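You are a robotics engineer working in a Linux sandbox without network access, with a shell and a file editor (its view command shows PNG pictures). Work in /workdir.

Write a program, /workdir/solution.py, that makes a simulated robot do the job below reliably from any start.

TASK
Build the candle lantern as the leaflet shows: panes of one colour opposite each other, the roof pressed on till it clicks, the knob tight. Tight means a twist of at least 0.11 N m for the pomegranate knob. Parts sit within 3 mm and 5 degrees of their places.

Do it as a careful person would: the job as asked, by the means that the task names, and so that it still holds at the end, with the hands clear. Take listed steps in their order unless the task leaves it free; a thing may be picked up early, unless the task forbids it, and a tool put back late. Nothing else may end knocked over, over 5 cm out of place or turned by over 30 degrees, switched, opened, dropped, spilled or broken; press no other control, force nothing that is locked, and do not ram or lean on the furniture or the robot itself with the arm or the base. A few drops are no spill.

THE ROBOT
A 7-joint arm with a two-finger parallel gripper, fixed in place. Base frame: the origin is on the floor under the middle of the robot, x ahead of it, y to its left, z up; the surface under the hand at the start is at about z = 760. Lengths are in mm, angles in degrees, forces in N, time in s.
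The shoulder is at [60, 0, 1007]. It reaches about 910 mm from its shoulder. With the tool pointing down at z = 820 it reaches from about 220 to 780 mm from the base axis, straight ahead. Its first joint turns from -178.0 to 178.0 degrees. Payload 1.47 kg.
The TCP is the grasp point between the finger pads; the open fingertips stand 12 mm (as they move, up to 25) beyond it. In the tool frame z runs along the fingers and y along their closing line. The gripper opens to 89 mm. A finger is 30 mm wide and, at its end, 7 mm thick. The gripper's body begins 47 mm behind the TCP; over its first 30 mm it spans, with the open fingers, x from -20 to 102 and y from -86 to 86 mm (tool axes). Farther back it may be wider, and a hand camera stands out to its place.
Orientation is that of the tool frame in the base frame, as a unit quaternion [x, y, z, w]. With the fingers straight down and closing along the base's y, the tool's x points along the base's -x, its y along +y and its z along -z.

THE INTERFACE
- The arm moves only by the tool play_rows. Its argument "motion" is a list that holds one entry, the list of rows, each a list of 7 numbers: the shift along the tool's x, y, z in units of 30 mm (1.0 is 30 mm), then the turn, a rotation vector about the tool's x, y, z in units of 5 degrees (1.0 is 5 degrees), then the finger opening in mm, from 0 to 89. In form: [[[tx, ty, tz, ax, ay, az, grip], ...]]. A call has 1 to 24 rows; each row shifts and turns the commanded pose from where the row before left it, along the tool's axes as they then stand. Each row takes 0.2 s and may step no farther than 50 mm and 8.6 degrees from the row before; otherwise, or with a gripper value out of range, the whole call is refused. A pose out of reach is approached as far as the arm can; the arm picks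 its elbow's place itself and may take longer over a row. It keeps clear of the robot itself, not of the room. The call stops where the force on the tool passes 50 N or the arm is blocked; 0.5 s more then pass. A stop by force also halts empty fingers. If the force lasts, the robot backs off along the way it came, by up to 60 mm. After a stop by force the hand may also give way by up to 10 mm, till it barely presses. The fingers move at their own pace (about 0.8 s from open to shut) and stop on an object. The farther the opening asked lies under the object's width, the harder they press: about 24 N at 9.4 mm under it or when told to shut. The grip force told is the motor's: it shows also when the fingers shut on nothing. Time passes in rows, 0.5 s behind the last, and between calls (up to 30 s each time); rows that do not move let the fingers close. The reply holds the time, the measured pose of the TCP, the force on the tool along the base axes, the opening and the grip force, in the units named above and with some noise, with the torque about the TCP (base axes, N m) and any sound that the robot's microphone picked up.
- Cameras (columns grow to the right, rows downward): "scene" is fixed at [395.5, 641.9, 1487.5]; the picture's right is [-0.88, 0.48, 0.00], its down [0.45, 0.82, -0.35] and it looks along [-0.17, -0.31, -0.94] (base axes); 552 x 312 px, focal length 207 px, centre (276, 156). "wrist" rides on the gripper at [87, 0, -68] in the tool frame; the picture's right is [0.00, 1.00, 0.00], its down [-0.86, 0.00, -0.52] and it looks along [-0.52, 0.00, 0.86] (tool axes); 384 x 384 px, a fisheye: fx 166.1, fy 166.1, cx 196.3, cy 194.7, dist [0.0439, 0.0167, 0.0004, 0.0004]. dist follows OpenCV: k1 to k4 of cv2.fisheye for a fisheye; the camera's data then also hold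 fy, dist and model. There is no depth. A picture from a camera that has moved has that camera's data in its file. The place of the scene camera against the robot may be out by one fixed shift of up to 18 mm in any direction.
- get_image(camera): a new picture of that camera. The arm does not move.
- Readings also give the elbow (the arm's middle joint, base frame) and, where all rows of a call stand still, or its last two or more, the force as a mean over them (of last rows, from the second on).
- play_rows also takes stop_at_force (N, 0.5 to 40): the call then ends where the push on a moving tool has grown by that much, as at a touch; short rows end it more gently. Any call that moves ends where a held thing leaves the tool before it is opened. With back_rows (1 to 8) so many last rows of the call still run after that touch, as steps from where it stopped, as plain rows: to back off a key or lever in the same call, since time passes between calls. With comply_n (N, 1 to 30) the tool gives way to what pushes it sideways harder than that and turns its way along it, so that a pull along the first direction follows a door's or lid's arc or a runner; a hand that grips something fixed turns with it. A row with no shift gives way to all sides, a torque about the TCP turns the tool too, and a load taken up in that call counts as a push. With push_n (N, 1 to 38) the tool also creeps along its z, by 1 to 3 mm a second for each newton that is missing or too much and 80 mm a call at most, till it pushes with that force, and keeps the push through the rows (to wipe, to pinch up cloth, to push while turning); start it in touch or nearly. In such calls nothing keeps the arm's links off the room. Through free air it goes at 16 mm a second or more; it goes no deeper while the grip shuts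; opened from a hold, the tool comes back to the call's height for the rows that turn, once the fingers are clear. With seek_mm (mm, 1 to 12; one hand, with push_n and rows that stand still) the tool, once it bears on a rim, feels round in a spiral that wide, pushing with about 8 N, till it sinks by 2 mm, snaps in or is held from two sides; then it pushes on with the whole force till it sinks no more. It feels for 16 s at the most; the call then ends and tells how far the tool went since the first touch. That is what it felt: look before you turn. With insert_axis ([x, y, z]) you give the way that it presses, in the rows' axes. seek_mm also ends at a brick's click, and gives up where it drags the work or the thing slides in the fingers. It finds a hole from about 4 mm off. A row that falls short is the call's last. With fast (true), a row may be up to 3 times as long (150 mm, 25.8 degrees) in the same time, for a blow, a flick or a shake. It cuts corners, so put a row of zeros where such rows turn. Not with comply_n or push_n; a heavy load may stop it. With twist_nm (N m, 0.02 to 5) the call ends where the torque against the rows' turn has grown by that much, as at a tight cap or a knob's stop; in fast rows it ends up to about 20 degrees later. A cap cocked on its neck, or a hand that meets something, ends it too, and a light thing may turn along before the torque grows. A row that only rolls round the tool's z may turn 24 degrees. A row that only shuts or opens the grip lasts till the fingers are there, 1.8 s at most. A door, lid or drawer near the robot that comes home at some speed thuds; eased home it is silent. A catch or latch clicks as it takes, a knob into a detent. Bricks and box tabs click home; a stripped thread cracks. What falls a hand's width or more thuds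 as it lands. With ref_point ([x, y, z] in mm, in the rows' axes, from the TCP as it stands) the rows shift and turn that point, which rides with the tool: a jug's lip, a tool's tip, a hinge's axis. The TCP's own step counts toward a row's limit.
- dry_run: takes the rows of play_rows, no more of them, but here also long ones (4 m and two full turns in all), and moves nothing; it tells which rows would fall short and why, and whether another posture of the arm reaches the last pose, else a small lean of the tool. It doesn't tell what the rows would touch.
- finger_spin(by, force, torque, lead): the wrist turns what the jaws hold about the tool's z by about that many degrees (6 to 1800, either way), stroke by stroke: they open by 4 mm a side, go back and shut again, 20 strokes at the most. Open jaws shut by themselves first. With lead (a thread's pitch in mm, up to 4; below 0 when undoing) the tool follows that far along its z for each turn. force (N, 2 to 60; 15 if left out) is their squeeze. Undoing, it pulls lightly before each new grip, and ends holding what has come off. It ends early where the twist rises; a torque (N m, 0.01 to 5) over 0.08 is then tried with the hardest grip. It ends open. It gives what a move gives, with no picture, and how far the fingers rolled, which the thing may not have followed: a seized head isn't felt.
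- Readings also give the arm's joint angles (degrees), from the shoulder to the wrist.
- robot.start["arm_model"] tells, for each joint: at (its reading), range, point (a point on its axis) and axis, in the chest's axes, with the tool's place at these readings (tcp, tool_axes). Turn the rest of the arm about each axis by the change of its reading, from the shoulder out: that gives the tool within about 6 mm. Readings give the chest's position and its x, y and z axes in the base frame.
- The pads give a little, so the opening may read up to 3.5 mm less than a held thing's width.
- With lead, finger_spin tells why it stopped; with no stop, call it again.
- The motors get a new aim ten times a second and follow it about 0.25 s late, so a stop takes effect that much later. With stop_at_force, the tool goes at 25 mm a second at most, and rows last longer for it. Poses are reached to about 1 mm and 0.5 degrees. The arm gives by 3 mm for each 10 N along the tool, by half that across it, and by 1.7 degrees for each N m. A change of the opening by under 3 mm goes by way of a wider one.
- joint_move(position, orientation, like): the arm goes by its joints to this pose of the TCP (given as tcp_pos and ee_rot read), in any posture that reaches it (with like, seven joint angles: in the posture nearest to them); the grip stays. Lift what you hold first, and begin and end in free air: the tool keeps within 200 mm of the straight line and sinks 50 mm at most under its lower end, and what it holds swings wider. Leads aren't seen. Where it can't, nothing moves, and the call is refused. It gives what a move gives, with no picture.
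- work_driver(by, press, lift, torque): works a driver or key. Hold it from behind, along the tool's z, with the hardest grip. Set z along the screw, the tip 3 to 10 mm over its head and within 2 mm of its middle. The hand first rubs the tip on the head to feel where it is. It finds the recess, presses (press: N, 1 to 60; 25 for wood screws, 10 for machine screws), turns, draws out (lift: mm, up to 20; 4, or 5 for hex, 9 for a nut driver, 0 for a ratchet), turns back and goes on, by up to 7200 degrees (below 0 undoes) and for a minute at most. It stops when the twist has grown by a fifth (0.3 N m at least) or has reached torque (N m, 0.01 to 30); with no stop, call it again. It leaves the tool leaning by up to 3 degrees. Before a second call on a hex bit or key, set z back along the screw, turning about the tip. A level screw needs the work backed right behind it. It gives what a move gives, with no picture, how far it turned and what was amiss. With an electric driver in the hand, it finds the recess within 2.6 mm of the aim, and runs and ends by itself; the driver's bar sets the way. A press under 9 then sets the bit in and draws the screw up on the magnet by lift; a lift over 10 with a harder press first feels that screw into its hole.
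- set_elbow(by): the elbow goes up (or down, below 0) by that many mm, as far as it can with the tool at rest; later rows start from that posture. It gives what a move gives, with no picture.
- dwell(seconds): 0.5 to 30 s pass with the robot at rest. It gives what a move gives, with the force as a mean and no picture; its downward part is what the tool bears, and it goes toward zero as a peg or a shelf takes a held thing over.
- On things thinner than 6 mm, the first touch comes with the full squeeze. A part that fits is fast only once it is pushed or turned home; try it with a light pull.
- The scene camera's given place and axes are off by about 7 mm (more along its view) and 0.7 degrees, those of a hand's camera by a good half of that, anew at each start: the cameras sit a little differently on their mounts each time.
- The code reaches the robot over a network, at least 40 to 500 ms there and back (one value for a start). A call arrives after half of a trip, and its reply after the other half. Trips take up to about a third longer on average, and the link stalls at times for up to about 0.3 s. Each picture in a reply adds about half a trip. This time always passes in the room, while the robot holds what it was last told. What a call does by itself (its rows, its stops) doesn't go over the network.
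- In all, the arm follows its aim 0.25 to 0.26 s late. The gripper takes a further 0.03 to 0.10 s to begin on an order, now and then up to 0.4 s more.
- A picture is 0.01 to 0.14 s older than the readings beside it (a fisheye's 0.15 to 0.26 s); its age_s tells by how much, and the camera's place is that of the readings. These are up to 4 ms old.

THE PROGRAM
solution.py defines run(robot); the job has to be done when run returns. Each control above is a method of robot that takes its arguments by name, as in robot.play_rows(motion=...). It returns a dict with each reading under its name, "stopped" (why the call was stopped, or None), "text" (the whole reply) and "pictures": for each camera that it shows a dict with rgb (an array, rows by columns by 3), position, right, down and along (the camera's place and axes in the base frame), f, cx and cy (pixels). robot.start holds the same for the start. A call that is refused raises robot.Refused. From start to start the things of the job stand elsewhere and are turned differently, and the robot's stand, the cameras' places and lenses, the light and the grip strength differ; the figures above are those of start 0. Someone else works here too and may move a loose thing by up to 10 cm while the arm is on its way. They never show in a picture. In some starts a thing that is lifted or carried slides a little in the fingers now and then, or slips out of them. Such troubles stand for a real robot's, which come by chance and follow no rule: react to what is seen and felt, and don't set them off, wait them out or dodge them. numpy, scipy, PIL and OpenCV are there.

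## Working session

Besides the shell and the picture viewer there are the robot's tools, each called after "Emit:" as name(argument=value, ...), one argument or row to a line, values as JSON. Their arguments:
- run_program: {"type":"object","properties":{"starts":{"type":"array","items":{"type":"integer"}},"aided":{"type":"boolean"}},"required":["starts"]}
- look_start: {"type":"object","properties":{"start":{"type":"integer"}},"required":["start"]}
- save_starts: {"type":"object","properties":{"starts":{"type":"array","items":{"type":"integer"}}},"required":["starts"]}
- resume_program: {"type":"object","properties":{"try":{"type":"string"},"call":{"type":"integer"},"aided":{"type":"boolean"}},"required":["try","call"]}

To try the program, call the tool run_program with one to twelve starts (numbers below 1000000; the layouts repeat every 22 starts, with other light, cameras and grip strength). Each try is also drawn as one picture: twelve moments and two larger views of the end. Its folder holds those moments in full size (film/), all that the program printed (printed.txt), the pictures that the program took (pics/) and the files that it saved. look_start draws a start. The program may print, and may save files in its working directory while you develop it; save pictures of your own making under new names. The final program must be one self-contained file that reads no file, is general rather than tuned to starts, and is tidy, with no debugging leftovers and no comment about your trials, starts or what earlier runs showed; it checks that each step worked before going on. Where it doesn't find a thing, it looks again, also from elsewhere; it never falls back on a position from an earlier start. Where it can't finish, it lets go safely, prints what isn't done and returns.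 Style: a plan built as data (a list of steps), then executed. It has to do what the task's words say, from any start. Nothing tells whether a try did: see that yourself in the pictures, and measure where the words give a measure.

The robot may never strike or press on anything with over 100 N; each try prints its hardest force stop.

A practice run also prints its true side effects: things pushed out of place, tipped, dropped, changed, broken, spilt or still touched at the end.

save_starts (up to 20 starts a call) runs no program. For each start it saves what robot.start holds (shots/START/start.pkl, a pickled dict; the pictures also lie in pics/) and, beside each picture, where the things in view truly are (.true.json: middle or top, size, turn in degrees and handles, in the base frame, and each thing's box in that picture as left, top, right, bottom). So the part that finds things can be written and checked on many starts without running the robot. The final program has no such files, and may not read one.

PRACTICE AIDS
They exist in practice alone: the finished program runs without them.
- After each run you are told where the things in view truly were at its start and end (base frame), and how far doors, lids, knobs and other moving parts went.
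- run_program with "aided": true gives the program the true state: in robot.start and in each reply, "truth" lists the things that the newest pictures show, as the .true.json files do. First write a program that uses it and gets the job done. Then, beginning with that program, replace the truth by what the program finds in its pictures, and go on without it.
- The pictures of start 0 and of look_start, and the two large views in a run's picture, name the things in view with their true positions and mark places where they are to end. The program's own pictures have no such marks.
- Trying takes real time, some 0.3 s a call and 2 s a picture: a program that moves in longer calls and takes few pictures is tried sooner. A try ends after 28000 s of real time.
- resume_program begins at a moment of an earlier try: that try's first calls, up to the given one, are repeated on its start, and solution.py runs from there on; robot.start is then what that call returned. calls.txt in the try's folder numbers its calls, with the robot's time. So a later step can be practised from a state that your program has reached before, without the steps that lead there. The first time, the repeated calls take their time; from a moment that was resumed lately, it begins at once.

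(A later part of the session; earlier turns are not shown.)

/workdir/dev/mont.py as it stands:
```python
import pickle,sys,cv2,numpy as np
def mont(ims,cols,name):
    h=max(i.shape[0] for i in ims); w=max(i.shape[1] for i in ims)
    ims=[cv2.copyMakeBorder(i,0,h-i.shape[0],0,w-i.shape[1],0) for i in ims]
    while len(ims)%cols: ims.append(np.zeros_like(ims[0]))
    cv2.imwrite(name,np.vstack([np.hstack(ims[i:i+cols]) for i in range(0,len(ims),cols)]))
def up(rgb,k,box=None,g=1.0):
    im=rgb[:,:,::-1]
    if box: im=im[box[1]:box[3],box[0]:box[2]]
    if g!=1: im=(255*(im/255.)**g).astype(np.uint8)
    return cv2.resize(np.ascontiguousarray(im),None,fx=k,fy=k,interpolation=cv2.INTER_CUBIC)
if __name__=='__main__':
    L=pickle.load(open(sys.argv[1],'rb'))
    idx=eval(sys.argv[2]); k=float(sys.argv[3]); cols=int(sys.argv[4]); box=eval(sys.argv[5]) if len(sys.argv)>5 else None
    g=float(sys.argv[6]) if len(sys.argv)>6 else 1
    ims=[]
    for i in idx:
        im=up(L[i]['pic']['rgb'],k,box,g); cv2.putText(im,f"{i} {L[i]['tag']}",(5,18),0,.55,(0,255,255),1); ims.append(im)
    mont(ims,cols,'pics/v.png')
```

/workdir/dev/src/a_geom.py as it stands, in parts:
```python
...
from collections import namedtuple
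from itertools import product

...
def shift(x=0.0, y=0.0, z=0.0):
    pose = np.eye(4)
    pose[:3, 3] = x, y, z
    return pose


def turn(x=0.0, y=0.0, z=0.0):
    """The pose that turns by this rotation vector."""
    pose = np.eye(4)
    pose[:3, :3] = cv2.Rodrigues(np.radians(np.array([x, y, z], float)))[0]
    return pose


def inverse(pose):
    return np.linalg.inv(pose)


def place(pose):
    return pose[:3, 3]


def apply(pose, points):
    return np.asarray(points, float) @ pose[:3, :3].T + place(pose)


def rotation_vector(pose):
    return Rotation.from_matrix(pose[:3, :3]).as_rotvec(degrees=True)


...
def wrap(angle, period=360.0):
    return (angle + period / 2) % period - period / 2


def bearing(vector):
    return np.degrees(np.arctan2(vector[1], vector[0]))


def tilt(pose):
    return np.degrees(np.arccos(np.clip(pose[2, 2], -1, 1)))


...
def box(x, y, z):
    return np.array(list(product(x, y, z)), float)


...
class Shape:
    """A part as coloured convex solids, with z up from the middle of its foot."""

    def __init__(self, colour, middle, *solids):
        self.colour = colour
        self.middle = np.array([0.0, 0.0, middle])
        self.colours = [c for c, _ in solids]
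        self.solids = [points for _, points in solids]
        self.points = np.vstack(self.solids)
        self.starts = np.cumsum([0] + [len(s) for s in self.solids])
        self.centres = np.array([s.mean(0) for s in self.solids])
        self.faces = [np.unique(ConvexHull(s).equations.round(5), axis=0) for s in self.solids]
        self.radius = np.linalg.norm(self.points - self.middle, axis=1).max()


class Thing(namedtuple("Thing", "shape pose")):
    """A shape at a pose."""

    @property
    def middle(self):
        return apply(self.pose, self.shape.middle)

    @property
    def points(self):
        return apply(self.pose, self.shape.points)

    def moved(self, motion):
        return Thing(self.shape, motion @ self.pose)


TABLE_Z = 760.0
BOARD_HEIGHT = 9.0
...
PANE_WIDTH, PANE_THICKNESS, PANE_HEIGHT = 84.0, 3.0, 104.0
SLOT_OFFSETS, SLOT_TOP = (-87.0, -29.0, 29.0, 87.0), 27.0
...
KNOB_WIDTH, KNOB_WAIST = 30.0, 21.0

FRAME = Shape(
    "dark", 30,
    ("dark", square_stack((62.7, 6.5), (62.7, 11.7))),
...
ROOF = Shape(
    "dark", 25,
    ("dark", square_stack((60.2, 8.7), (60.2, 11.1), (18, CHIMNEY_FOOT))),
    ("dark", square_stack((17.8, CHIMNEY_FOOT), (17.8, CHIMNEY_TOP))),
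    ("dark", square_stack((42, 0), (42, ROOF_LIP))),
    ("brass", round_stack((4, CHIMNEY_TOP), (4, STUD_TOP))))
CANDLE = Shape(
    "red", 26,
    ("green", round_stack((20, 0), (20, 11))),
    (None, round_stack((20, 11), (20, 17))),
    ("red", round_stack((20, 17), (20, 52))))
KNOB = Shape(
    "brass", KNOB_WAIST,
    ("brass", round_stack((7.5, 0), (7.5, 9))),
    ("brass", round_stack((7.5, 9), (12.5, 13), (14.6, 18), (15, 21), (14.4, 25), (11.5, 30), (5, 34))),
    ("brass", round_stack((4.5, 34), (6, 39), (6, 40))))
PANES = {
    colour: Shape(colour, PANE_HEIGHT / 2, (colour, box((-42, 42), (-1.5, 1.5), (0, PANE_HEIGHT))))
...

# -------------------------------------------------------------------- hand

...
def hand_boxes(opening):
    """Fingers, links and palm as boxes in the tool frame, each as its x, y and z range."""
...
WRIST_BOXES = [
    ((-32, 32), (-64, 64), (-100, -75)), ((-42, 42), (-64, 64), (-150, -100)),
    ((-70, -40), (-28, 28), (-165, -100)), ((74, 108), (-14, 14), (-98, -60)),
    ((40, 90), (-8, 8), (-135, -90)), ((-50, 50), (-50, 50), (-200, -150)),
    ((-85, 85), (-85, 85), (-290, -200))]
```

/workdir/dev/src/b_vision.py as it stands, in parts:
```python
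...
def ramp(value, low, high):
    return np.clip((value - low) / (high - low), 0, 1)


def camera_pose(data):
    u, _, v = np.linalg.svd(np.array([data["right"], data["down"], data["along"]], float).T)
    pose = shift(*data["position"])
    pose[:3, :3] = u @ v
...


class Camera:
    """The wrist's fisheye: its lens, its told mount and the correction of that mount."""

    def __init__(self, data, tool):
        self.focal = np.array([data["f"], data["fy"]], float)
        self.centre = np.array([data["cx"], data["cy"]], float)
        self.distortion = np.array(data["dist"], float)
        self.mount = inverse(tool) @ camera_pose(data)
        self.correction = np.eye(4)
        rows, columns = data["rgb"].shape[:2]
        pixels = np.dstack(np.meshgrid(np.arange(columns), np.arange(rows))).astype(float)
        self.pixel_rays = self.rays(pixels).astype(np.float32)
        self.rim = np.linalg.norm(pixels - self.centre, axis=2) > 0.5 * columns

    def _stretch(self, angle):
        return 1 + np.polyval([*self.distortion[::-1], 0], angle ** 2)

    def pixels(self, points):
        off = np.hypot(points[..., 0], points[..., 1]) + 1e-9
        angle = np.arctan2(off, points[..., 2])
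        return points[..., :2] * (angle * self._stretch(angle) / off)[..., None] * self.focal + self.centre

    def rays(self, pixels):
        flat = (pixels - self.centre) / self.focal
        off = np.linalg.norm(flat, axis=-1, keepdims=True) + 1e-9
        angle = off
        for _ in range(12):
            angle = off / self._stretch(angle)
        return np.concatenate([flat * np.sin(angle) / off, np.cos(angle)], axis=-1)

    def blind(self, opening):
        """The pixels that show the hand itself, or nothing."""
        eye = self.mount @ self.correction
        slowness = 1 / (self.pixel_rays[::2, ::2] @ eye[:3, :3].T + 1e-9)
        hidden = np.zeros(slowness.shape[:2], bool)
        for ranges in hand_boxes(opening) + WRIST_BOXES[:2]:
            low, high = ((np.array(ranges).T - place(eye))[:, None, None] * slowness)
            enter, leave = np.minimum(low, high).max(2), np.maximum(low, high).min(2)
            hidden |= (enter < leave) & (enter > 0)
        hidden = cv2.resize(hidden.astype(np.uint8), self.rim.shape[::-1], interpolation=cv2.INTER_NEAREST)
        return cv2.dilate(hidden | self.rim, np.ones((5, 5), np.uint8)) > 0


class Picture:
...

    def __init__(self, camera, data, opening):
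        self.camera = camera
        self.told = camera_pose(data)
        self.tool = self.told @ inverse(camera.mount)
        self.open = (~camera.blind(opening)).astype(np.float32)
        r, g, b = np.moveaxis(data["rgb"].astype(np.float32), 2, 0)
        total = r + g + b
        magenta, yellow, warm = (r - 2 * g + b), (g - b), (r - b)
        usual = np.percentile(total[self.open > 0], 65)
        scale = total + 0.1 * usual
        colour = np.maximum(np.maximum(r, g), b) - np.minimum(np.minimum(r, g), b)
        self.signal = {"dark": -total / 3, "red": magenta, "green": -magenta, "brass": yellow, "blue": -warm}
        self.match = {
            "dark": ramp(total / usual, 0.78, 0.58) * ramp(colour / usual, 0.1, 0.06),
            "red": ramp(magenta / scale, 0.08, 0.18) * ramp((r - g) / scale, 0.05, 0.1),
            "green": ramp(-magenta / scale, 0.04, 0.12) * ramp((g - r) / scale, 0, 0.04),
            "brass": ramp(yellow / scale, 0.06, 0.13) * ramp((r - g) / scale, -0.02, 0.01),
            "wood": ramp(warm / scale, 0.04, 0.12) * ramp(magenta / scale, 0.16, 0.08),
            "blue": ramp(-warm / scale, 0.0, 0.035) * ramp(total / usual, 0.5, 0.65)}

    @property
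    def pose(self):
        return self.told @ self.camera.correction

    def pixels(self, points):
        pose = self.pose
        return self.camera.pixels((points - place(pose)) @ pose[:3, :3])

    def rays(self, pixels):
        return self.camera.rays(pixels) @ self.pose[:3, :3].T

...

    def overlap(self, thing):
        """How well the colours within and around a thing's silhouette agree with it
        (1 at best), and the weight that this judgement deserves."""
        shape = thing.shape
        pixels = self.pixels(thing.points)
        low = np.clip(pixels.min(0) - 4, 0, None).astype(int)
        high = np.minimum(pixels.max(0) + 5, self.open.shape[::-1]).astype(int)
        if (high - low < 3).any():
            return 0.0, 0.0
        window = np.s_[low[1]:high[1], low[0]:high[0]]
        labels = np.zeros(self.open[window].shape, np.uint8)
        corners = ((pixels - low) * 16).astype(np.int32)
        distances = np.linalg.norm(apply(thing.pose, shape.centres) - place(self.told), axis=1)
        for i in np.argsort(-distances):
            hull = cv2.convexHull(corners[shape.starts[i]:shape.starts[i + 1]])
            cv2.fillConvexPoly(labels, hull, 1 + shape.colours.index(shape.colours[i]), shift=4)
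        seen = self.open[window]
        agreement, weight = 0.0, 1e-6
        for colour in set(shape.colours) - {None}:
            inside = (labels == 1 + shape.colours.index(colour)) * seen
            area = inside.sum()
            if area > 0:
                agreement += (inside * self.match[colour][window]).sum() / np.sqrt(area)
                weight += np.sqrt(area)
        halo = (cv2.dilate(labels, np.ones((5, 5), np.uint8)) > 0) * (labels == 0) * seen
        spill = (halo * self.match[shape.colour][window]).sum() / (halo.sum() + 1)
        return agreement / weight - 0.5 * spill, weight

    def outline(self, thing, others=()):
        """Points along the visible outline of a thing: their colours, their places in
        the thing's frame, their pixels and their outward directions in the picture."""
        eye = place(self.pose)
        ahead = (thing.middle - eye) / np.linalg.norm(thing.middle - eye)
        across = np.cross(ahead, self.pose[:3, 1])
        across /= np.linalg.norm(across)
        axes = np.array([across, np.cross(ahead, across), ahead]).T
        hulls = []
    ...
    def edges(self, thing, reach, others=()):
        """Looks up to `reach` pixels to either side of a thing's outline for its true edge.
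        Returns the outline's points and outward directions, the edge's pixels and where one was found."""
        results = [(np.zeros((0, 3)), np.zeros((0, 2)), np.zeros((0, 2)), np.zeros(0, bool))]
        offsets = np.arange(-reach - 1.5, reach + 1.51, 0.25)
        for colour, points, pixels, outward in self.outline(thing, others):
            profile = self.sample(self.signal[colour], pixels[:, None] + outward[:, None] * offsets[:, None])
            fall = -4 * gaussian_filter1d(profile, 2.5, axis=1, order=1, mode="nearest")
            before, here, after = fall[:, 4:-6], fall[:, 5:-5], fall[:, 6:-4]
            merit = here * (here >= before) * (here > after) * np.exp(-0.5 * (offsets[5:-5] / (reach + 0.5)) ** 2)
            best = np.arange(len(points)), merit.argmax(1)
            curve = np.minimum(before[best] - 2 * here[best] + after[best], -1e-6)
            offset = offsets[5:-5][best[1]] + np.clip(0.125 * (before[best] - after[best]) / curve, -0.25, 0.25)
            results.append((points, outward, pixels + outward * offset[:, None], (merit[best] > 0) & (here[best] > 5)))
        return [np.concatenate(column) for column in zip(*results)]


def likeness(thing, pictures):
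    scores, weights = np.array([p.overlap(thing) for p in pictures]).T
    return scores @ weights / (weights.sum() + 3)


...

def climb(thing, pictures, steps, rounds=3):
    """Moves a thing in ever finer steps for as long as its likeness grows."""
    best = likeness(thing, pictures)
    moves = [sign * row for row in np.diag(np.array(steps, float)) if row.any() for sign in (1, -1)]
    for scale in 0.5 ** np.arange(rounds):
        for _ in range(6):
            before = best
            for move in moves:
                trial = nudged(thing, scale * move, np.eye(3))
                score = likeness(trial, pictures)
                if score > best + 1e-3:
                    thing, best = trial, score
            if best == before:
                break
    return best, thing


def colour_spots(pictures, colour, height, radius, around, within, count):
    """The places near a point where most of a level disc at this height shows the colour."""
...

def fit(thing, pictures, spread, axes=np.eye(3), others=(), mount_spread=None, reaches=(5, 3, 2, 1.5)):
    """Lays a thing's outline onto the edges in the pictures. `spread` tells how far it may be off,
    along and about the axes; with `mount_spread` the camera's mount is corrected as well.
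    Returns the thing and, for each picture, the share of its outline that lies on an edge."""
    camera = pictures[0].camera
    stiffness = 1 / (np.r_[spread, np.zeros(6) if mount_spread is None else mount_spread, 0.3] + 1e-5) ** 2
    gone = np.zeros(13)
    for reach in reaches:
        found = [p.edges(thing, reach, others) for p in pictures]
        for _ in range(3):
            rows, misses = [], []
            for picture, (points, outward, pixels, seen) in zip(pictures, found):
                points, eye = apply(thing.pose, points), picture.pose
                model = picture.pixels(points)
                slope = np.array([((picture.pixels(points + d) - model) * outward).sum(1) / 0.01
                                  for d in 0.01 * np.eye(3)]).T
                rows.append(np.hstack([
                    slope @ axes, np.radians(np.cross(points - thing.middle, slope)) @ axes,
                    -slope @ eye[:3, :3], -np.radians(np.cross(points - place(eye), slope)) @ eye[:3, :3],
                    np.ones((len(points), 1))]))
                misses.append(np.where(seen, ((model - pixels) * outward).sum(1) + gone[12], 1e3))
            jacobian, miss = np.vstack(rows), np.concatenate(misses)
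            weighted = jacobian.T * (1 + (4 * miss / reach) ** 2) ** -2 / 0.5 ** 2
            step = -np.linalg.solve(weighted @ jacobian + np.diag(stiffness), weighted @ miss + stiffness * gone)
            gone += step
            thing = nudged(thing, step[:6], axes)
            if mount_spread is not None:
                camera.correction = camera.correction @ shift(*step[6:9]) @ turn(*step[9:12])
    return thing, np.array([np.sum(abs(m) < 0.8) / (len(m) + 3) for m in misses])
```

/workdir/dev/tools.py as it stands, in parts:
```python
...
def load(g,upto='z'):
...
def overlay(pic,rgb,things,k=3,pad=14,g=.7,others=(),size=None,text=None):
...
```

```bash
cd /workdir; python3 - <<'E'
import re
s=open('dev/src/b_vision.py').read()
a=s.index('class Camera:'); b=s.index('    def _stretch')
s=s[:a]+'''class Camera:
    """The wrist's fisheye: its lens, its told mount, the correction of that mount,
    and the gain that makes the room's usual colour white."""

    def __init__(self, data, tool):
        self.focal = np.array([data["f"], data["fy"]], float)
        self.centre = np.array([data["cx"], data["cy"]], float)
        self.distortion = np.array(data["dist"], float)
        self.mount = inverse(tool) @ camera_pose(data)
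        self.correction = np.eye(4)
        self.gain = np.ones(3)
        rows, columns = data["rgb"].shape[:2]
        pixels = np.dstack(np.meshgrid(np.arange(columns), np.arange(rows))).astype(float)
        self.pixel_rays = self.rays(pixels).astype(np.float32)
        self.rim = np.linalg.norm(pixels - self.centre, axis=2) > 0.5 * columns

    def balance(self, pictures):
        colours = np.vstack([p.rgb[p.open > 0] for p in pictures]) + 1.0
        total = colours.sum(1, keepdims=True)
        self.gain = 1 / (np.median(colours / total, axis=0) * np.median(total))

'''+s[b:]
s=s.replace("hand_boxes(opening) + WRIST_BOXES[:2]","hand_boxes(opening) + [((-200, 30), (-200, 200), (-300, -48))]")
a=s.index('    def __init__(self, camera, data, opening):'); b=s.index('    @property\n    def pose')
s=s[:a]+'''    def __init__(self, camera, data, opening):
        self.camera = camera
        self.told = camera_pose(data)
        self.rgb = data["rgb"]
        self.open = (~camera.blind(opening)).astype(np.float32)

    @cached_property
    def signal(self):
        r, g, b = np.moveaxis((self.rgb * self.camera.gain).astype(np.float32), 2, 0)
        return {"dark": -(r + g + b) / 3, "red": r - 2 * g + b, "green": 2 * g - r - b,
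                "brass": g - b, "blue": b - r}

    @cached_property
    def match(self):
        light = -self.signal["dark"]
        magenta, yellow, cool = (self.signal[c] / (3 * light + 0.2) for c in ("red", "brass", "blue"))
        redder = -cool - yellow
        return {
            "dark": ramp(light, 0.9, 0.65) * ramp(cool, 0.02, 0.05) * ramp(abs(magenta), 0.08, 0.04)
            * ramp(cool * light, 0.1, 0.07),
            "red": ramp(magenta, 0.08, 0.18) * ramp(redder, 0.0, 0.05),
            "green": ramp(-magenta, 0.05, 0.13) * ramp(-redder, 0.04, 0.08),
            "brass": ramp(yellow, 0.04, 0.1) * ramp(redder, -0.07, -0.04),
            "blue": ramp(cool, 0.08, 0.11) * ramp(light, 0.5, 0.7) * ramp(abs(magenta), 0.08, 0.04)}

    @property
    def tool(self):
        return self.told @ inverse(self.camera.mount)

'''+s[b:]
s=s.replace("(here[best] > 5)","(here[best] > 0.04)")
open('dev/src/b_vision.py','w').write(s)
s=open('dev/src/a_geom.py').read()
s=s.replace("from itertools import product","from functools import cached_property\nfrom itertools import product")
open('dev/src/a_geom.py','w').write(s)
E
cat >> dev/tools.py <<'E'
def colourmap(p):
    a=np.zeros((384,384,3))
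    for c,col in dict(dark=(255,255,255),red=(0,0,255),green=(0,255,0),brass=(0,255,255),blue=(255,80,0)).items(): a+=p.match[c][...,None]*col
    return (np.clip(a,0,255)*p.open[...,None]+(1-p.open[...,None])*p.rgb[...,::-1]*.6).astype(np.uint8)
def truths(e):
    t=e['truth'] or []; return t['things'] if isinstance(t,dict) else t
def loadlog(g,f,n=4):
    L=[e for e in pickle.load(open(f,'rb')) if e['pic'].get('model')=='fisheye']
    e=L[0]; T=np.eye(4); T[:3,3]=e['p']; T[:3,:3]=e['R']; cam=g['Camera'](e['pic'],T)
    cam.mount=g['shift'](86.5,0,-67.8)@g['turn'](-24.4,-24.41,87.57)
    P=[g['Picture'](cam,e['pic'],e['w']) for e in L]; cam.balance(P[:n]); return L,P,cam
E
cat > dev/t1.py <<'E'
from tools import *; load(globals(),'b')
ims=[]
for s,ii in ((101,(1,2,21,28)),(103,(1,2,6,13)),(106,(1,2,9,19))):
    L,P,cam=loadlog(globals(),f'runs/013_start{s}/d.pkl'); print(1/cam.gain)
    ims+=[colourmap(P[i]) for i in ii]
mont(ims,4,'pics/v.png')
E
python3 dev/t1.py
```

```text
[124.11 111.31 100.64]
[124.64 110.12 102.12]
[124.18 110.19  97.71]
```

View /workdir/pics/v.png

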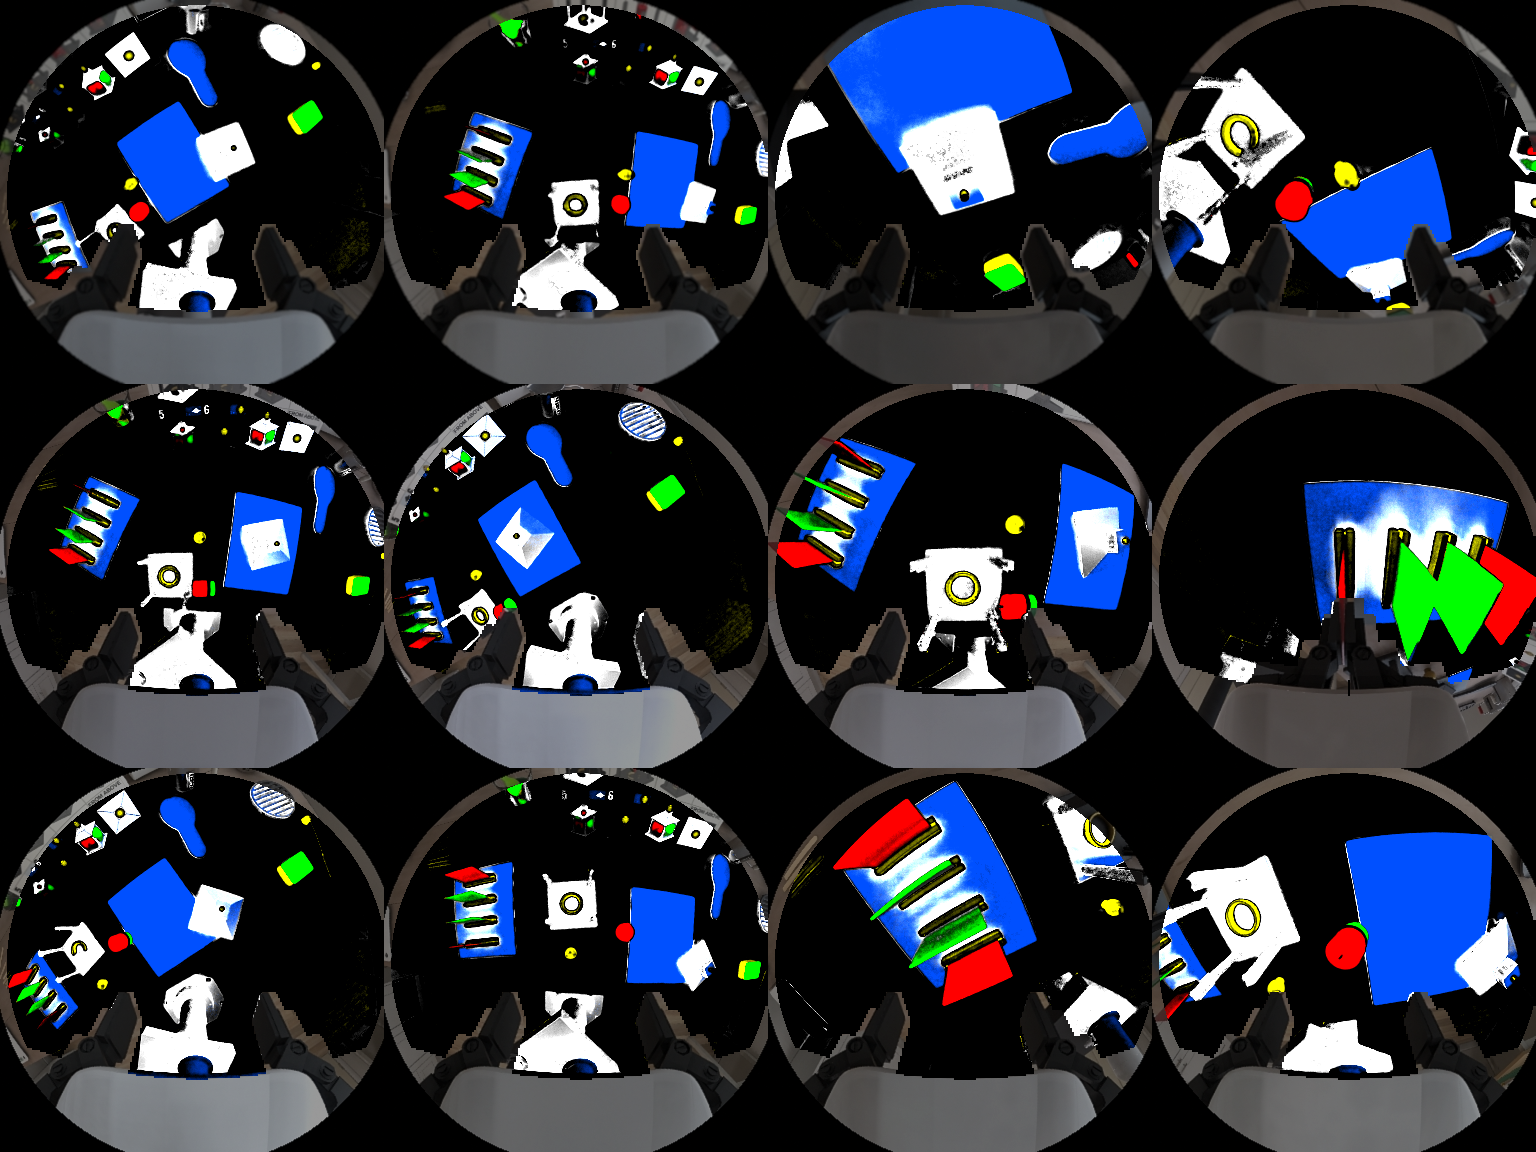

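```bash
cd /workdir; python3 - <<'E'
s=open('dev/src/b_vision.py').read()
a=s.index('    def overlap(self'); b=s.index('    def outline(self')
s=s[:a]+'''    def overlap(self, thing, others=()):
        """How well the colours within and around a thing's silhouette agree with it
        (1 at best), and the weight that this judgement deserves."""
        shape, eye = thing.shape, place(self.told)
        pixels = self.pixels(thing.points)
        low = np.clip(pixels.min(0) - 4, 0, None).astype(int)
        high = np.minimum(pixels.max(0) + 5, self.open.shape[::-1]).astype(int)
        if (high - low < 3).any():
            return 0.0, 0.0
        layers = []
        for owner in (thing, *others):
            corners = ((self.pixels(owner.points) - low) * 16).astype(np.int32)
            distances = np.linalg.norm(apply(owner.pose, owner.shape.centres) - eye, axis=1)
            for i, colour in enumerate(owner.shape.colours):
                label = 1 + shape.colours.index(colour) if owner is thing else 255
                layers.append((distances[i], label, corners[owner.shape.starts[i]:owner.shape.starts[i + 1]]))
        window = np.s_[low[1]:high[1], low[0]:high[0]]
        seen = self.open[window]
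        labels = np.zeros(seen.shape, np.uint8)
        for _, label, corners in sorted(layers, key=lambda layer: -layer[0]):
            cv2.fillConvexPoly(labels, cv2.convexHull(corners), label, shift=4)
        agreement, weight = 0.0, 1e-6
        for colour in set(shape.colours) - {None}:
            inside = (labels == 1 + shape.colours.index(colour)) * seen
            area = inside.sum()
            if area > 0:
                agreement += (inside * self.match[colour][window]).sum() / np.sqrt(area)
                weight += np.sqrt(area)
        own = ((labels > 0) & (labels < 255)).astype(np.uint8)
        halo = cv2.dilate(own, np.ones((5, 5), np.uint8)) * (labels == 0) * seen
        spill = (halo * self.match[shape.colour][window]).sum() / (halo.sum() + 1)
        return agreement / weight - 0.5 * spill, weight

'''+s[b:]
s=s.replace('''def likeness(thing, pictures):
    scores, weights = np.array([p.overlap(thing) for p in pictures]).T''','''def likeness(thing, pictures, others=()):
    scores, weights = np.array([p.overlap(thing, others) for p in pictures]).T''')
s=s.replace("def climb(thing, pictures, steps, rounds=3):","def climb(thing, pictures, steps, others=(), rounds=3):").replace("best = likeness(thing, pictures)","best = likeness(thing, pictures, others)").replace("score = likeness(trial, pictures)","score = likeness(trial, pictures, others)")
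s=s.replace('''        return {
            "dark": ramp(light''','''        match = {
            "dark": ramp(light''').replace('''ramp(light, 0.5, 0.7) * ramp(abs(magenta), 0.08, 0.04)}
''','''ramp(abs(magenta), 0.08, 0.04)}
        return {**match, "glass": match["red"] + match["green"]}
''')
s=s.replace('''def fit(thing''','''def search(shape, pictures, around, within, others=()):
    """The likeliest things of this shape that rest on the table near a point, best first."""
    found = []
    for spot in colour_spots(pictures, shape.colour, TABLE_Z + shape.middle[2], shape.core, around, within, 6):
        for slant, yaws in shape.rests:
            rest = turn(y=slant) @ shift(*-shape.middle)
            rest = shift(z=TABLE_Z + 2 - apply(rest, shape.points)[:, 2].min()) @ rest
            guesses = [Thing(shape, shift(*spot[:2]) @ turn(z=yaw) @ rest) for yaw in yaws]
            guess = max(guesses, key=lambda g: likeness(g, pictures, others))
            step = shape.core / 3
            found.append(climb(guess, pictures, (step, step, 4, 0, 0, 10 * (len(yaws) > 1)), others))
    return sorted(found, key=lambda entry: -entry[0])


def fit(thing''')
open('dev/src/b_vision.py','w').write(s)
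s=open('dev/src/a_geom.py').read()
s=s.replace('''    """A part as coloured convex solids, with z up from the middle of its foot."""

    def __init__(self, colour, middle, *solids):
        self.colour = colour
''','''    """A part as coloured convex solids, with z up from the middle of its foot.

    A disc of radius `core` round its middle shows its main colour. `rests` lists the
    ways it can lie: each a slant, with the turns about the vertical that are worth trying."""

    def __init__(self, colour, middle, core, rests, *solids):
        self.colour, self.core, self.rests = colour, core, rests
''')
s=s.replace('''FRAME = Shape(
    "dark", 30,''','''ROUND, SQUARE, OBLONG, ANY_WAY = [0], range(0, 90, 15), range(0, 180, 12), range(0, 360, 20)

FRAME = Shape(
    "dark", 14, 60, [(0, SQUARE)],''').replace('''    "dark", 25,''','''    "dark", 25, 50, [(0, SQUARE), (129, ANY_WAY)],''').replace('''    "red", 26,''','''    "red", 26, 16, [(0, ROUND), (90, ANY_WAY)],''').replace('''    "brass", KNOB_WAIST,''','''    "brass", KNOB_WAIST, 12, [(0, ROUND), (73, ANY_WAY)],''')
a=s.index('PANES = {'); b=s.index('# -------------------------------------------------------------------- hand')
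s=s[:a]+'''GLASS = box((-42, 42), (-1.5, 1.5), (0, PANE_HEIGHT))
PANES = {colour: Shape(colour, PANE_HEIGHT / 2, 35, [(90, OBLONG)], (colour, GLASS)) for colour in ("red", "green")}
BOARD = Shape("blue", 8, 90, [(0, OBLONG)], ("blue", box((-100, 100), (-130, 130), (7, BOARD_HEIGHT))))
SLOTS = [shift(0, y, BOARD_HEIGHT) for y in SLOT_OFFSETS]
HOLDER = box((-45, 45), (-8, 8), (0, SLOT_TOP - BOARD_HEIGHT))
FULL_RACK = Shape(
    "blue", 8, 90, [(0, OBLONG)], ("blue", BOARD.points),
    *[(None, apply(slot, HOLDER)) for slot in SLOTS], *[("glass", apply(slot, GLASS)) for slot in SLOTS])


'''+s[b:]
open('dev/src/a_geom.py','w').write(s)
E
cat > dev/t4.py <<'E'
from tools import *; load(globals(),'b')
for f in sorted(glob.glob('runs/013*/d.pkl')):
    L,P,cam=loadlog(globals(),f); print(f)
    T={}
    for e in L[:4]:
        for t in truths(e): T.setdefault(t['name'],[]).append(t)
    for n,sh in (('lantern frame',FRAME),('lantern roof',ROOF),('lantern candle',CANDLE),('pomegranate knob',KNOB),('green glass pane',FULL_RACK)):
        t0=time.time(); r=search(sh,P[:4],(350,250),620); tr=T[n][0]
        print(f'  {n:18s} {time.time()-t0:.1f}s',tr['centre'],tr['yaw'],tr['tilt'],'|',*[f'{s:.2f} {np.round(t.middle)} y{bearing(t.pose[:3,0]):.0f} t{tilt(t.pose):.0f} ;' for s,t in r[:4]])
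E
python3 dev/t4.py
```

```text
runs/013_start101/d.pkl
  lantern frame      0.8s [297.0, 296.0, 819.0] -36.0 0 | 0.54 [295. 295. 774.] y55 t0 ; 0.54 [950. -40. 784.] y48 t0 ; 0.52 [580.  60. 772.] y35 t0 ; 0.40 [ 30. 150. 762.] y65 t0 ;
  lantern roof       1.3s [585.0, 51.0, 799.0] 128.0 5 | 0.74 [580.  55. 787.] y38 t0 ; 0.64 [955. -37. 803.] y40 t0 ; 0.61 [297. 297. 787.] y55 t0 ; 0.59 [ 355. -120.  824.] y-30 t129 ;
  lantern candle     1.0s [386.0, 230.0, 786.0] 134.0 0 | 0.67 [384. 233. 793.] y0 t0 ; 0.61 [378. 227. 798.] y45 t90 ; 0.43 [692. 424. 806.] y130 t90 ; 0.27 [ 57. 520. 793.] y0 t0 ;
  pomegranate knob   0.9s [444.0, 274.0, 775.0] 18.0 73 | 0.60 [442. 278. 773.] y0 t0 ; 0.59 [441. 278. 777.] y142 t73 ; 0.49 [ 704. -113.  775.] y-140 t73 ; 0.40 [ 699. -119.  778.] y0 t0 ;
  green glass pane   0.5s [149.0, 522.0, 821.0] -63.0 0 | 0.49 [172. 538. 769.] y119 t0 ; 0.47 [518. 192. 772.] y130 t0 ; 0.13 [878. 230. 765.] y-25 t0 ;
runs/013_start102/d.pkl
  lantern frame      0.7s [349.0, 503.0, 819.0] 36.0 0 | 0.49 [355. 505. 776.] y35 t0 ; 0.48 [905. 100. 762.] y15 t0 ; 0.45 [220. 400. 764.] y50 t0 ; 0.34 [100. 130. 770.] y60 t0 ;
  lantern roof       1.0s [216.0, 403.0, 793.0] -45.0 0 | 0.66 [218. 405. 778.] y45 t0 ; 0.62 [ 347. -137.  802.] y-50 t129 ; 0.57 [888.  97. 788.] y-160 t129 ; 0.56 [884.  97. 787.] y65 t0 ;
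  lantern candle     0.9s [438.0, 393.0, 795.0] -24.0 0 | 0.67 [443. 397. 793.] y0 t0 ; 0.46 [450. 392. 797.] y142 t90 ; 0.45 [616. 570. 802.] y110 t90 ; 0.27 [-42. 693. 806.] y-45 t90 ;
  pomegranate knob   1.2s [479.0, 146.0, 780.0] -51.0 0 | 0.59 [485. 147. 777.] y0 t0 ; 0.53 [483. 149. 775.] y145 t73 ; 0.46 [867. -22. 777.] y165 t73 ; 0.44 [875. -22. 777.] y0 t0 ;
  green glass pane   0.6s [39.0, 689.0, 821.0] -64.0 0 | 0.43 [412. 298. 762.] y134 t0 ; 0.37 [ 68. 718. 755.] y116 t0 ; 0.15 [ 15. -85. 767.] y-2 t0 ; 0.11 [728. 380. 767.] y-2 t0 ;
runs/013_start103/d.pkl
  lantern frame      0.8s [277.0, 365.0, 819.0] 50.0 0 | 0.45 [530. 270. 770.] y65 t0 ; 0.42 [950.  35. 774.] y45 t0 ; 0.40 [ 350. -130.  800.] y90 t0 ; 0.37 [110. 140. 768.] y65 t0 ;
  lantern roof       1.1s [531.0, 263.0, 802.0] 154.0 0 | 0.68 [522. 263. 789.] y65 t0 ; 0.63 [ 338. -141.  785.] y-50 t129 ; 0.55 [513. 272. 804.] y160 t129 ; 0.52 [ 88. 180. 798.] y90 t129 ;
  lantern candle     0.9s [325.0, 282.0, 780.0] -130.0 90 | 0.84 [319. 281. 776.] y140 t90 ; 0.63 [314. 286. 770.] y0 t0 ; 0.43 [701. 508. 804.] y135 t90 ; 0.24 [ 78. 612. 786.] y-60 t90 ;
  pomegranate knob   1.0s [401.0, 389.0, 780.0] 95.0 0 | 0.66 [396. 388. 777.] y0 t0 ; 0.60 [396. 389. 773.] y-55 t73 ; 0.44 [701. -40. 775.] y-140 t73 ; 0.35 [694. -41. 783.] y0 t0 ;
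  green glass pane   0.5s [170.0, 612.0, 821.0] -70.0 0 | 0.53 [188. 620. 762.] y112 t0 ; 0.45 [525. 260. 769.] y134 t0 ;
runs/013_start104/d.pkl
  lantern frame      0.7s [417.0, 200.0, 819.0] -147.0 0 | 0.53 [420. 205. 772.] y32 t0 ; 0.47 [480.  25. 770.] y60 t0 ; 0.39 [ 20. 160. 762.] y75 t0 ; 0.29 [ 780. -100.  774.] y15 t0 ;
  lantern roof       1.1s [475.0, 16.0, 802.0] 66.0 0 | 0.65 [480.  22. 788.] y65 t0 ; 0.61 [ 88. 163. 772.] y70 t129 ; 0.60 [480.  38. 794.] y62 t129 ; 0.57 [422. 205. 785.] y35 t0 ;
  lantern candle     1.5s [296.0, 62.0, 795.0] 6.0 0 | 0.55 [293.  67. 794.] y0 t0 ; 0.47 [298.  78. 798.] y-110 t90 ; 0.37 [738.   5. 810.] y92 t90 ; 0.37 [362. 465. 824.] y0 t0 ;
  pomegranate knob   0.9s [345.0, -144.0, 775.0] 50.0 74 | 0.62 [ 352. -141.  780.] y0 t0 ; 0.61 [ 350. -141.  769.] y-65 t73 ; 0.45 [ 384. -371.  785.] y150 t73 ; 0.38 [ 380. -375.  780.] y0 t0 ;
  green glass pane   0.5s [416.0, 441.0, 821.0] -98.0 0 | 0.55 [450. 440. 769.] y83 t0 ; 0.26 [420. -55. 773.] y60 t0 ; 0.13 [ 720. -220.  765.] y130 t0 ; 0.13 [-90.  80. 762.] y72 t0 ;
runs/013_start105/d.pkl
  lantern frame      0.6s [499.0, 186.0, 819.0] -1.0 0 | 0.59 [505. 180. 770.] y0 t0 ; 0.47 [380. -30. 776.] y5 t0 ; 0.33 [ 30. 160. 770.] y75 t0 ; 0.31 [ 785. -165.  766.] y85 t0 ;
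  lantern roof       1.2s [374.0, -22.0, 802.0] 6.0 0 | 0.63 [505. 180. 781.] y0 t0 ; 0.63 [380. -24. 788.] y95 t0 ; 0.63 [388. -16. 807.] y2 t129 ; 0.53 [501. 163. 777.] y-90 t129 ;
  lantern candle     1.2s [293.0, -197.0, 786.0] -125.0 0 | 0.60 [ 295. -202.  781.] y0 t0 ; 0.54 [ 285. -203.  786.] y2 t90 ; 0.37 [749. -52. 798.] y80 t90 ; 0.30 [531. 431. 804.] y13 t90 ;
  pomegranate knob   0.7s [372.0, 83.0, 780.0] 114.0 0 | 0.60 [378.  80. 783.] y0 t0 ; 0.51 [374.  80. 777.] y22 t73 ; 0.09 [838. -16. 777.] y178 t73 ; 0.09 [830. -16. 779.] y0 t0 ;
  green glass pane   0.6s [422.0, 403.0, 821.0] -86.0 0 | 0.61 [458. 402. 763.] y93 t0 ; 0.51 [488. -85. 767.] y89 t0 ; 0.18 [ 660. -340.  757.] y95 t0 ; 0.11 [-52.  95. 762.] y70 t0 ;
runs/013_start106/d.pkl
  lantern frame      0.7s [404.0, 437.0, 819.0] -37.0 0 | 0.59 [400. 440. 766.] y52 t0 ; 0.47 [590.  80. 764.] y0 t0 ; 0.37 [100. 170. 780.] y15 t0 ; 0.31 [ 340. -130.  782.] y75 t0 ;
  lantern roof       1.3s [590.0, 74.0, 800.0] 179.0 5 | 0.67 [588.  80. 779.] y-3 t0 ; 0.58 [ 347. -137.  796.] y-50 t129 ; 0.57 [580.  93. 783.] y88 t129 ; 0.55 [ 88. 180. 792.] y90 t129 ;
  lantern candle     0.7s [459.0, 300.0, 790.0] 150.0 17 | 0.66 [455. 307. 780.] y0 t0 ; 0.51 [250. 698. 788.] y0 t0 ; 0.48 [459. 303. 783.] y120 t90 ; 0.46 [725. 464. 805.] y130 t90 ;
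  pomegranate knob   0.9s [322.0, 345.0, 780.0] 7.0 0 | 0.64 [320. 349. 774.] y0 t0 ; 0.55 [318. 351. 773.] y140 t73 ; 0.45 [732. -78. 777.] y-140 t73 ; 0.38 [729. -82. 781.] y0 t0 ;
  green glass pane   0.3s [190.0, 574.0, 821.0] -38.0 0 | 0.47 [540. 215. 763.] y137 t0 ; 0.43 [165. 560. 765.] y139 t0 ; 0.10 [825. 275. 765.] y0 t0 ;
```

```bash
cd /workdir; cat > dev/t5.py <<'E'
from tools import *; load(globals(),'b')
ims=[]
for f in sorted(glob.glob('runs/013*/d.pkl')):
    L,P,cam=loadlog(globals(),f); print(f)
    tr=[t for e in L[:6] for t in truths(e) if t['name']=='lantern frame'][0]
    th=Thing(FRAME,shift(tr['centre'][0]+5,tr['centre'][1]-4,760)@turn(z=tr['yaw']+3))
    t0=time.time()
    s,th=climb(th,P[4:8],(6,6,0,0,0,4))
    th,sh=fit(th,P[4:8],(10,10,3,.05,.05,5),mount_spread=(4,4,4,.5,.5,.5),reaches=(8,5,3,2,1.5))
    print(tr['centre'],tr['yaw'],'|',place(th.pose),bearing(th.pose[:3,0]),sh,place(cam.correction),rotation_vector(cam.correction),time.time()-t0, s,likeness(th,P[4:8]),likeness(th,P[:4]))
    for p in P[4:8]:
        t2,s2=fit(th,[p],(3,3,.01,.01,.01,2),reaches=(2,1.5)); print('     ',place(t2.pose)-place(th.pose),wrap(bearing(t2.pose[:3,0])-bearing(th.pose[:3,0])))
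    if len(ims)<8: ims+=[overlay(p,p.rgb,[th],size=440) for p in P[4:8]]
mont(ims,4,'pics/v.png')
E
python3 dev/t5.py
```

```text
runs/013_start101/d.pkl
[297.0, 296.0, 819.0] -36.0 | [296.2  296.21 761.59] -36.26649942201859 [0.76 0.81 0.76 0.86] [-0.04  0.33 -0.21] [-0.16  0.28 -0.04] 0.5280492305755615 0.6878357 0.68888813 0.5197592
      [ 0.14 -0.04  0.  ] 0.011028807038258037
      [-0.01  0.01 -0.  ] -0.009273603664070151
      [ 0.03 -0.2   0.  ] 0.1264871465920976
      [-0.01 -0.01  0.  ] -0.025797708095183225
runs/013_start102/d.pkl
[349.0, 503.0, 819.0] 36.0 | [349.89 503.5  759.09] 36.08235967351763 [0.82 0.8  0.8  0.81] [0.72 3.92 1.75] [-0.06  0.14 -0.55] 0.5221803188323975 0.54191256 0.68355846 0.48535946
      [ 0.03 -0.46  0.  ] 0.041405236877835705
      [0.01 0.01 0.  ] 0.010735022187759569
      [ 0.01  0.1  -0.  ] 0.07348054400108595
      [0.02 0.04 0.  ] -0.05164233265205098
runs/013_start103/d.pkl
[277.0, 365.0, 819.0] 50.0 | [276.48 365.47 758.57] 50.384256351356385 [0.83 0.91 0.88 0.79] [ 4.53 -3.26 -8.31] [-0.   -0.06  0.04] 0.5732121467590332 0.549301 0.69266844 0.5540584
      [ 0.16 -0.11  0.  ] -0.14538821434288707
      [ 0.01  0.03 -0.  ] 0.04683220737661031
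      [ 0.04 -0.03 -0.  ] -0.13651328352921155
      [-0.08 -0.06  0.  ] 0.113262915313868
runs/013_start104/d.pkl
[417.0, 200.0, 819.0] -147.0 | [418.59 200.36 760.49] -146.63600429875987 [0.75 0.84 0.87 0.86] [ 1.83 -0.59  3.99] [-0.44  0.51 -0.77] 0.7805333137512207 0.60097927 0.6948477 0.53687423
      [ 1.03  0.22 -0.  ] 0.16188790049244517
      [-0.01  0.02  0.  ] -0.006448028040495046
      [-0.    0.04  0.  ] 0.09576337620623576
      [-0.05 -0.03 -0.  ] 0.02521913605175996
runs/013_start105/d.pkl
[499.0, 186.0, 819.0] -1.0 | [499.95 185.02 759.32] -0.504056918221246 [0.84 0.9  0.82 0.87] [ 1.7   2.52 -2.14] [-0.1  -0.57 -0.24] 0.4964334964752197 0.65826577 0.71253383 0.5917541
      [-0.02  0.16 -0.  ] -0.010144840237870767
      [-0.01 -0.02  0.  ] 0.013448557900034075
      [ 0.   -0.06 -0.  ] -0.06651410379470235
      [ 0.05 -0.04 -0.  ] -0.02971760306652982
runs/013_start106/d.pkl
[404.0, 437.0, 819.0] -37.0 | [402.61 436.36 759.24] -36.593464544885386 [0.72 0.85 0.85 0.88] [ 3.27  1.27 -4.09] [-0.11 -0.15  0.04] 0.6300525665283203 0.6395285 0.6953029 0.5902335
      [ 1.16 -0.61  0.  ] -0.1473891136060672
      [-0.03  0.04  0.  ] 0.008349705905402516
      [ 0.05 -0.01 -0.  ] -0.10737776961610734
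      [-0.09 -0.06  0.  ] 0.06460930701558709
```

View /workdir/pics/v.png

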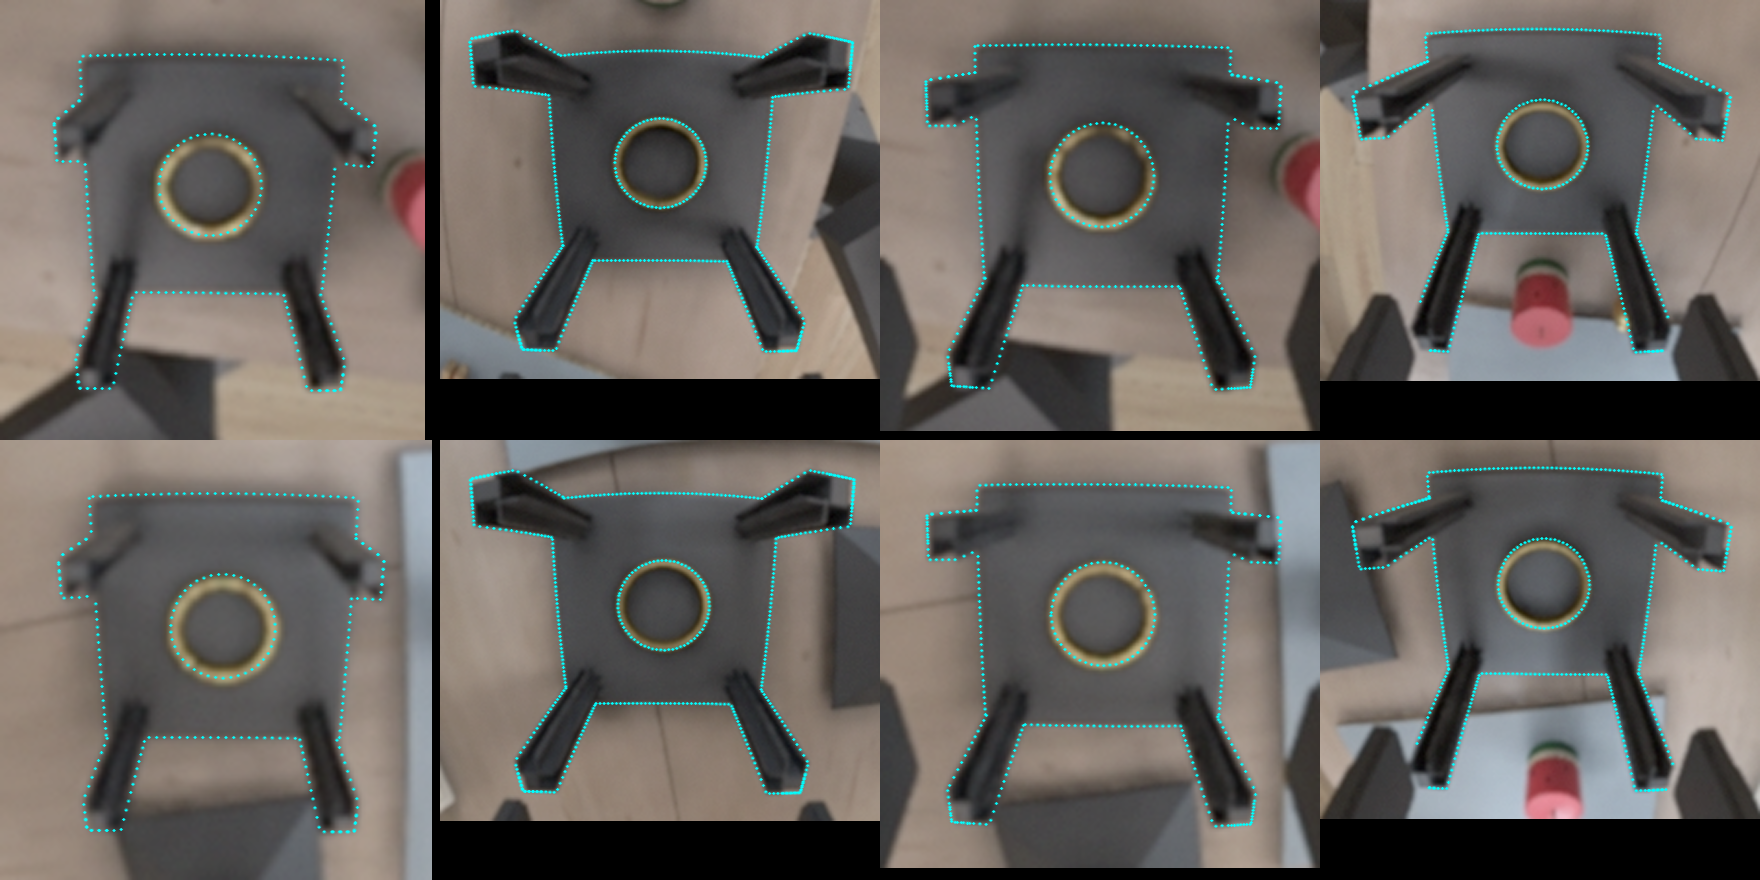

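```bash
cd /workdir; python3 - <<'E'
import sys; sys.path.insert(0,'dev')
from tools import *; load(globals(),'b')
ims=[]
for s in (101,102,105):
    L,P,cam=loadlog(globals(),f'runs/013_start{s}/d.pkl')
    for i,bx in ((4,(170,130,225,185)),(12,(170,100,260,190))):
        r=L[i]['pic']['rgb'][bx[1]:bx[3],bx[0]:bx[2]].astype(float); k=440/r.shape[0]
        z=lambda a: cv2.resize(np.clip(a,0,255).astype(np.uint8),None,fx=k,fy=k,interpolation=cv2.INTER_NEAREST)
        ims.append(z(r[...,::-1]*1.5)); c=np.dstack([r[...,2]-r[...,1]]*3) if i==4 else np.dstack([r[...,0]-r[...,1]]*3); ims.append(z(128+2*c))
mont(ims,4,'pics/v.png')
E
```

```text
(no output)
```

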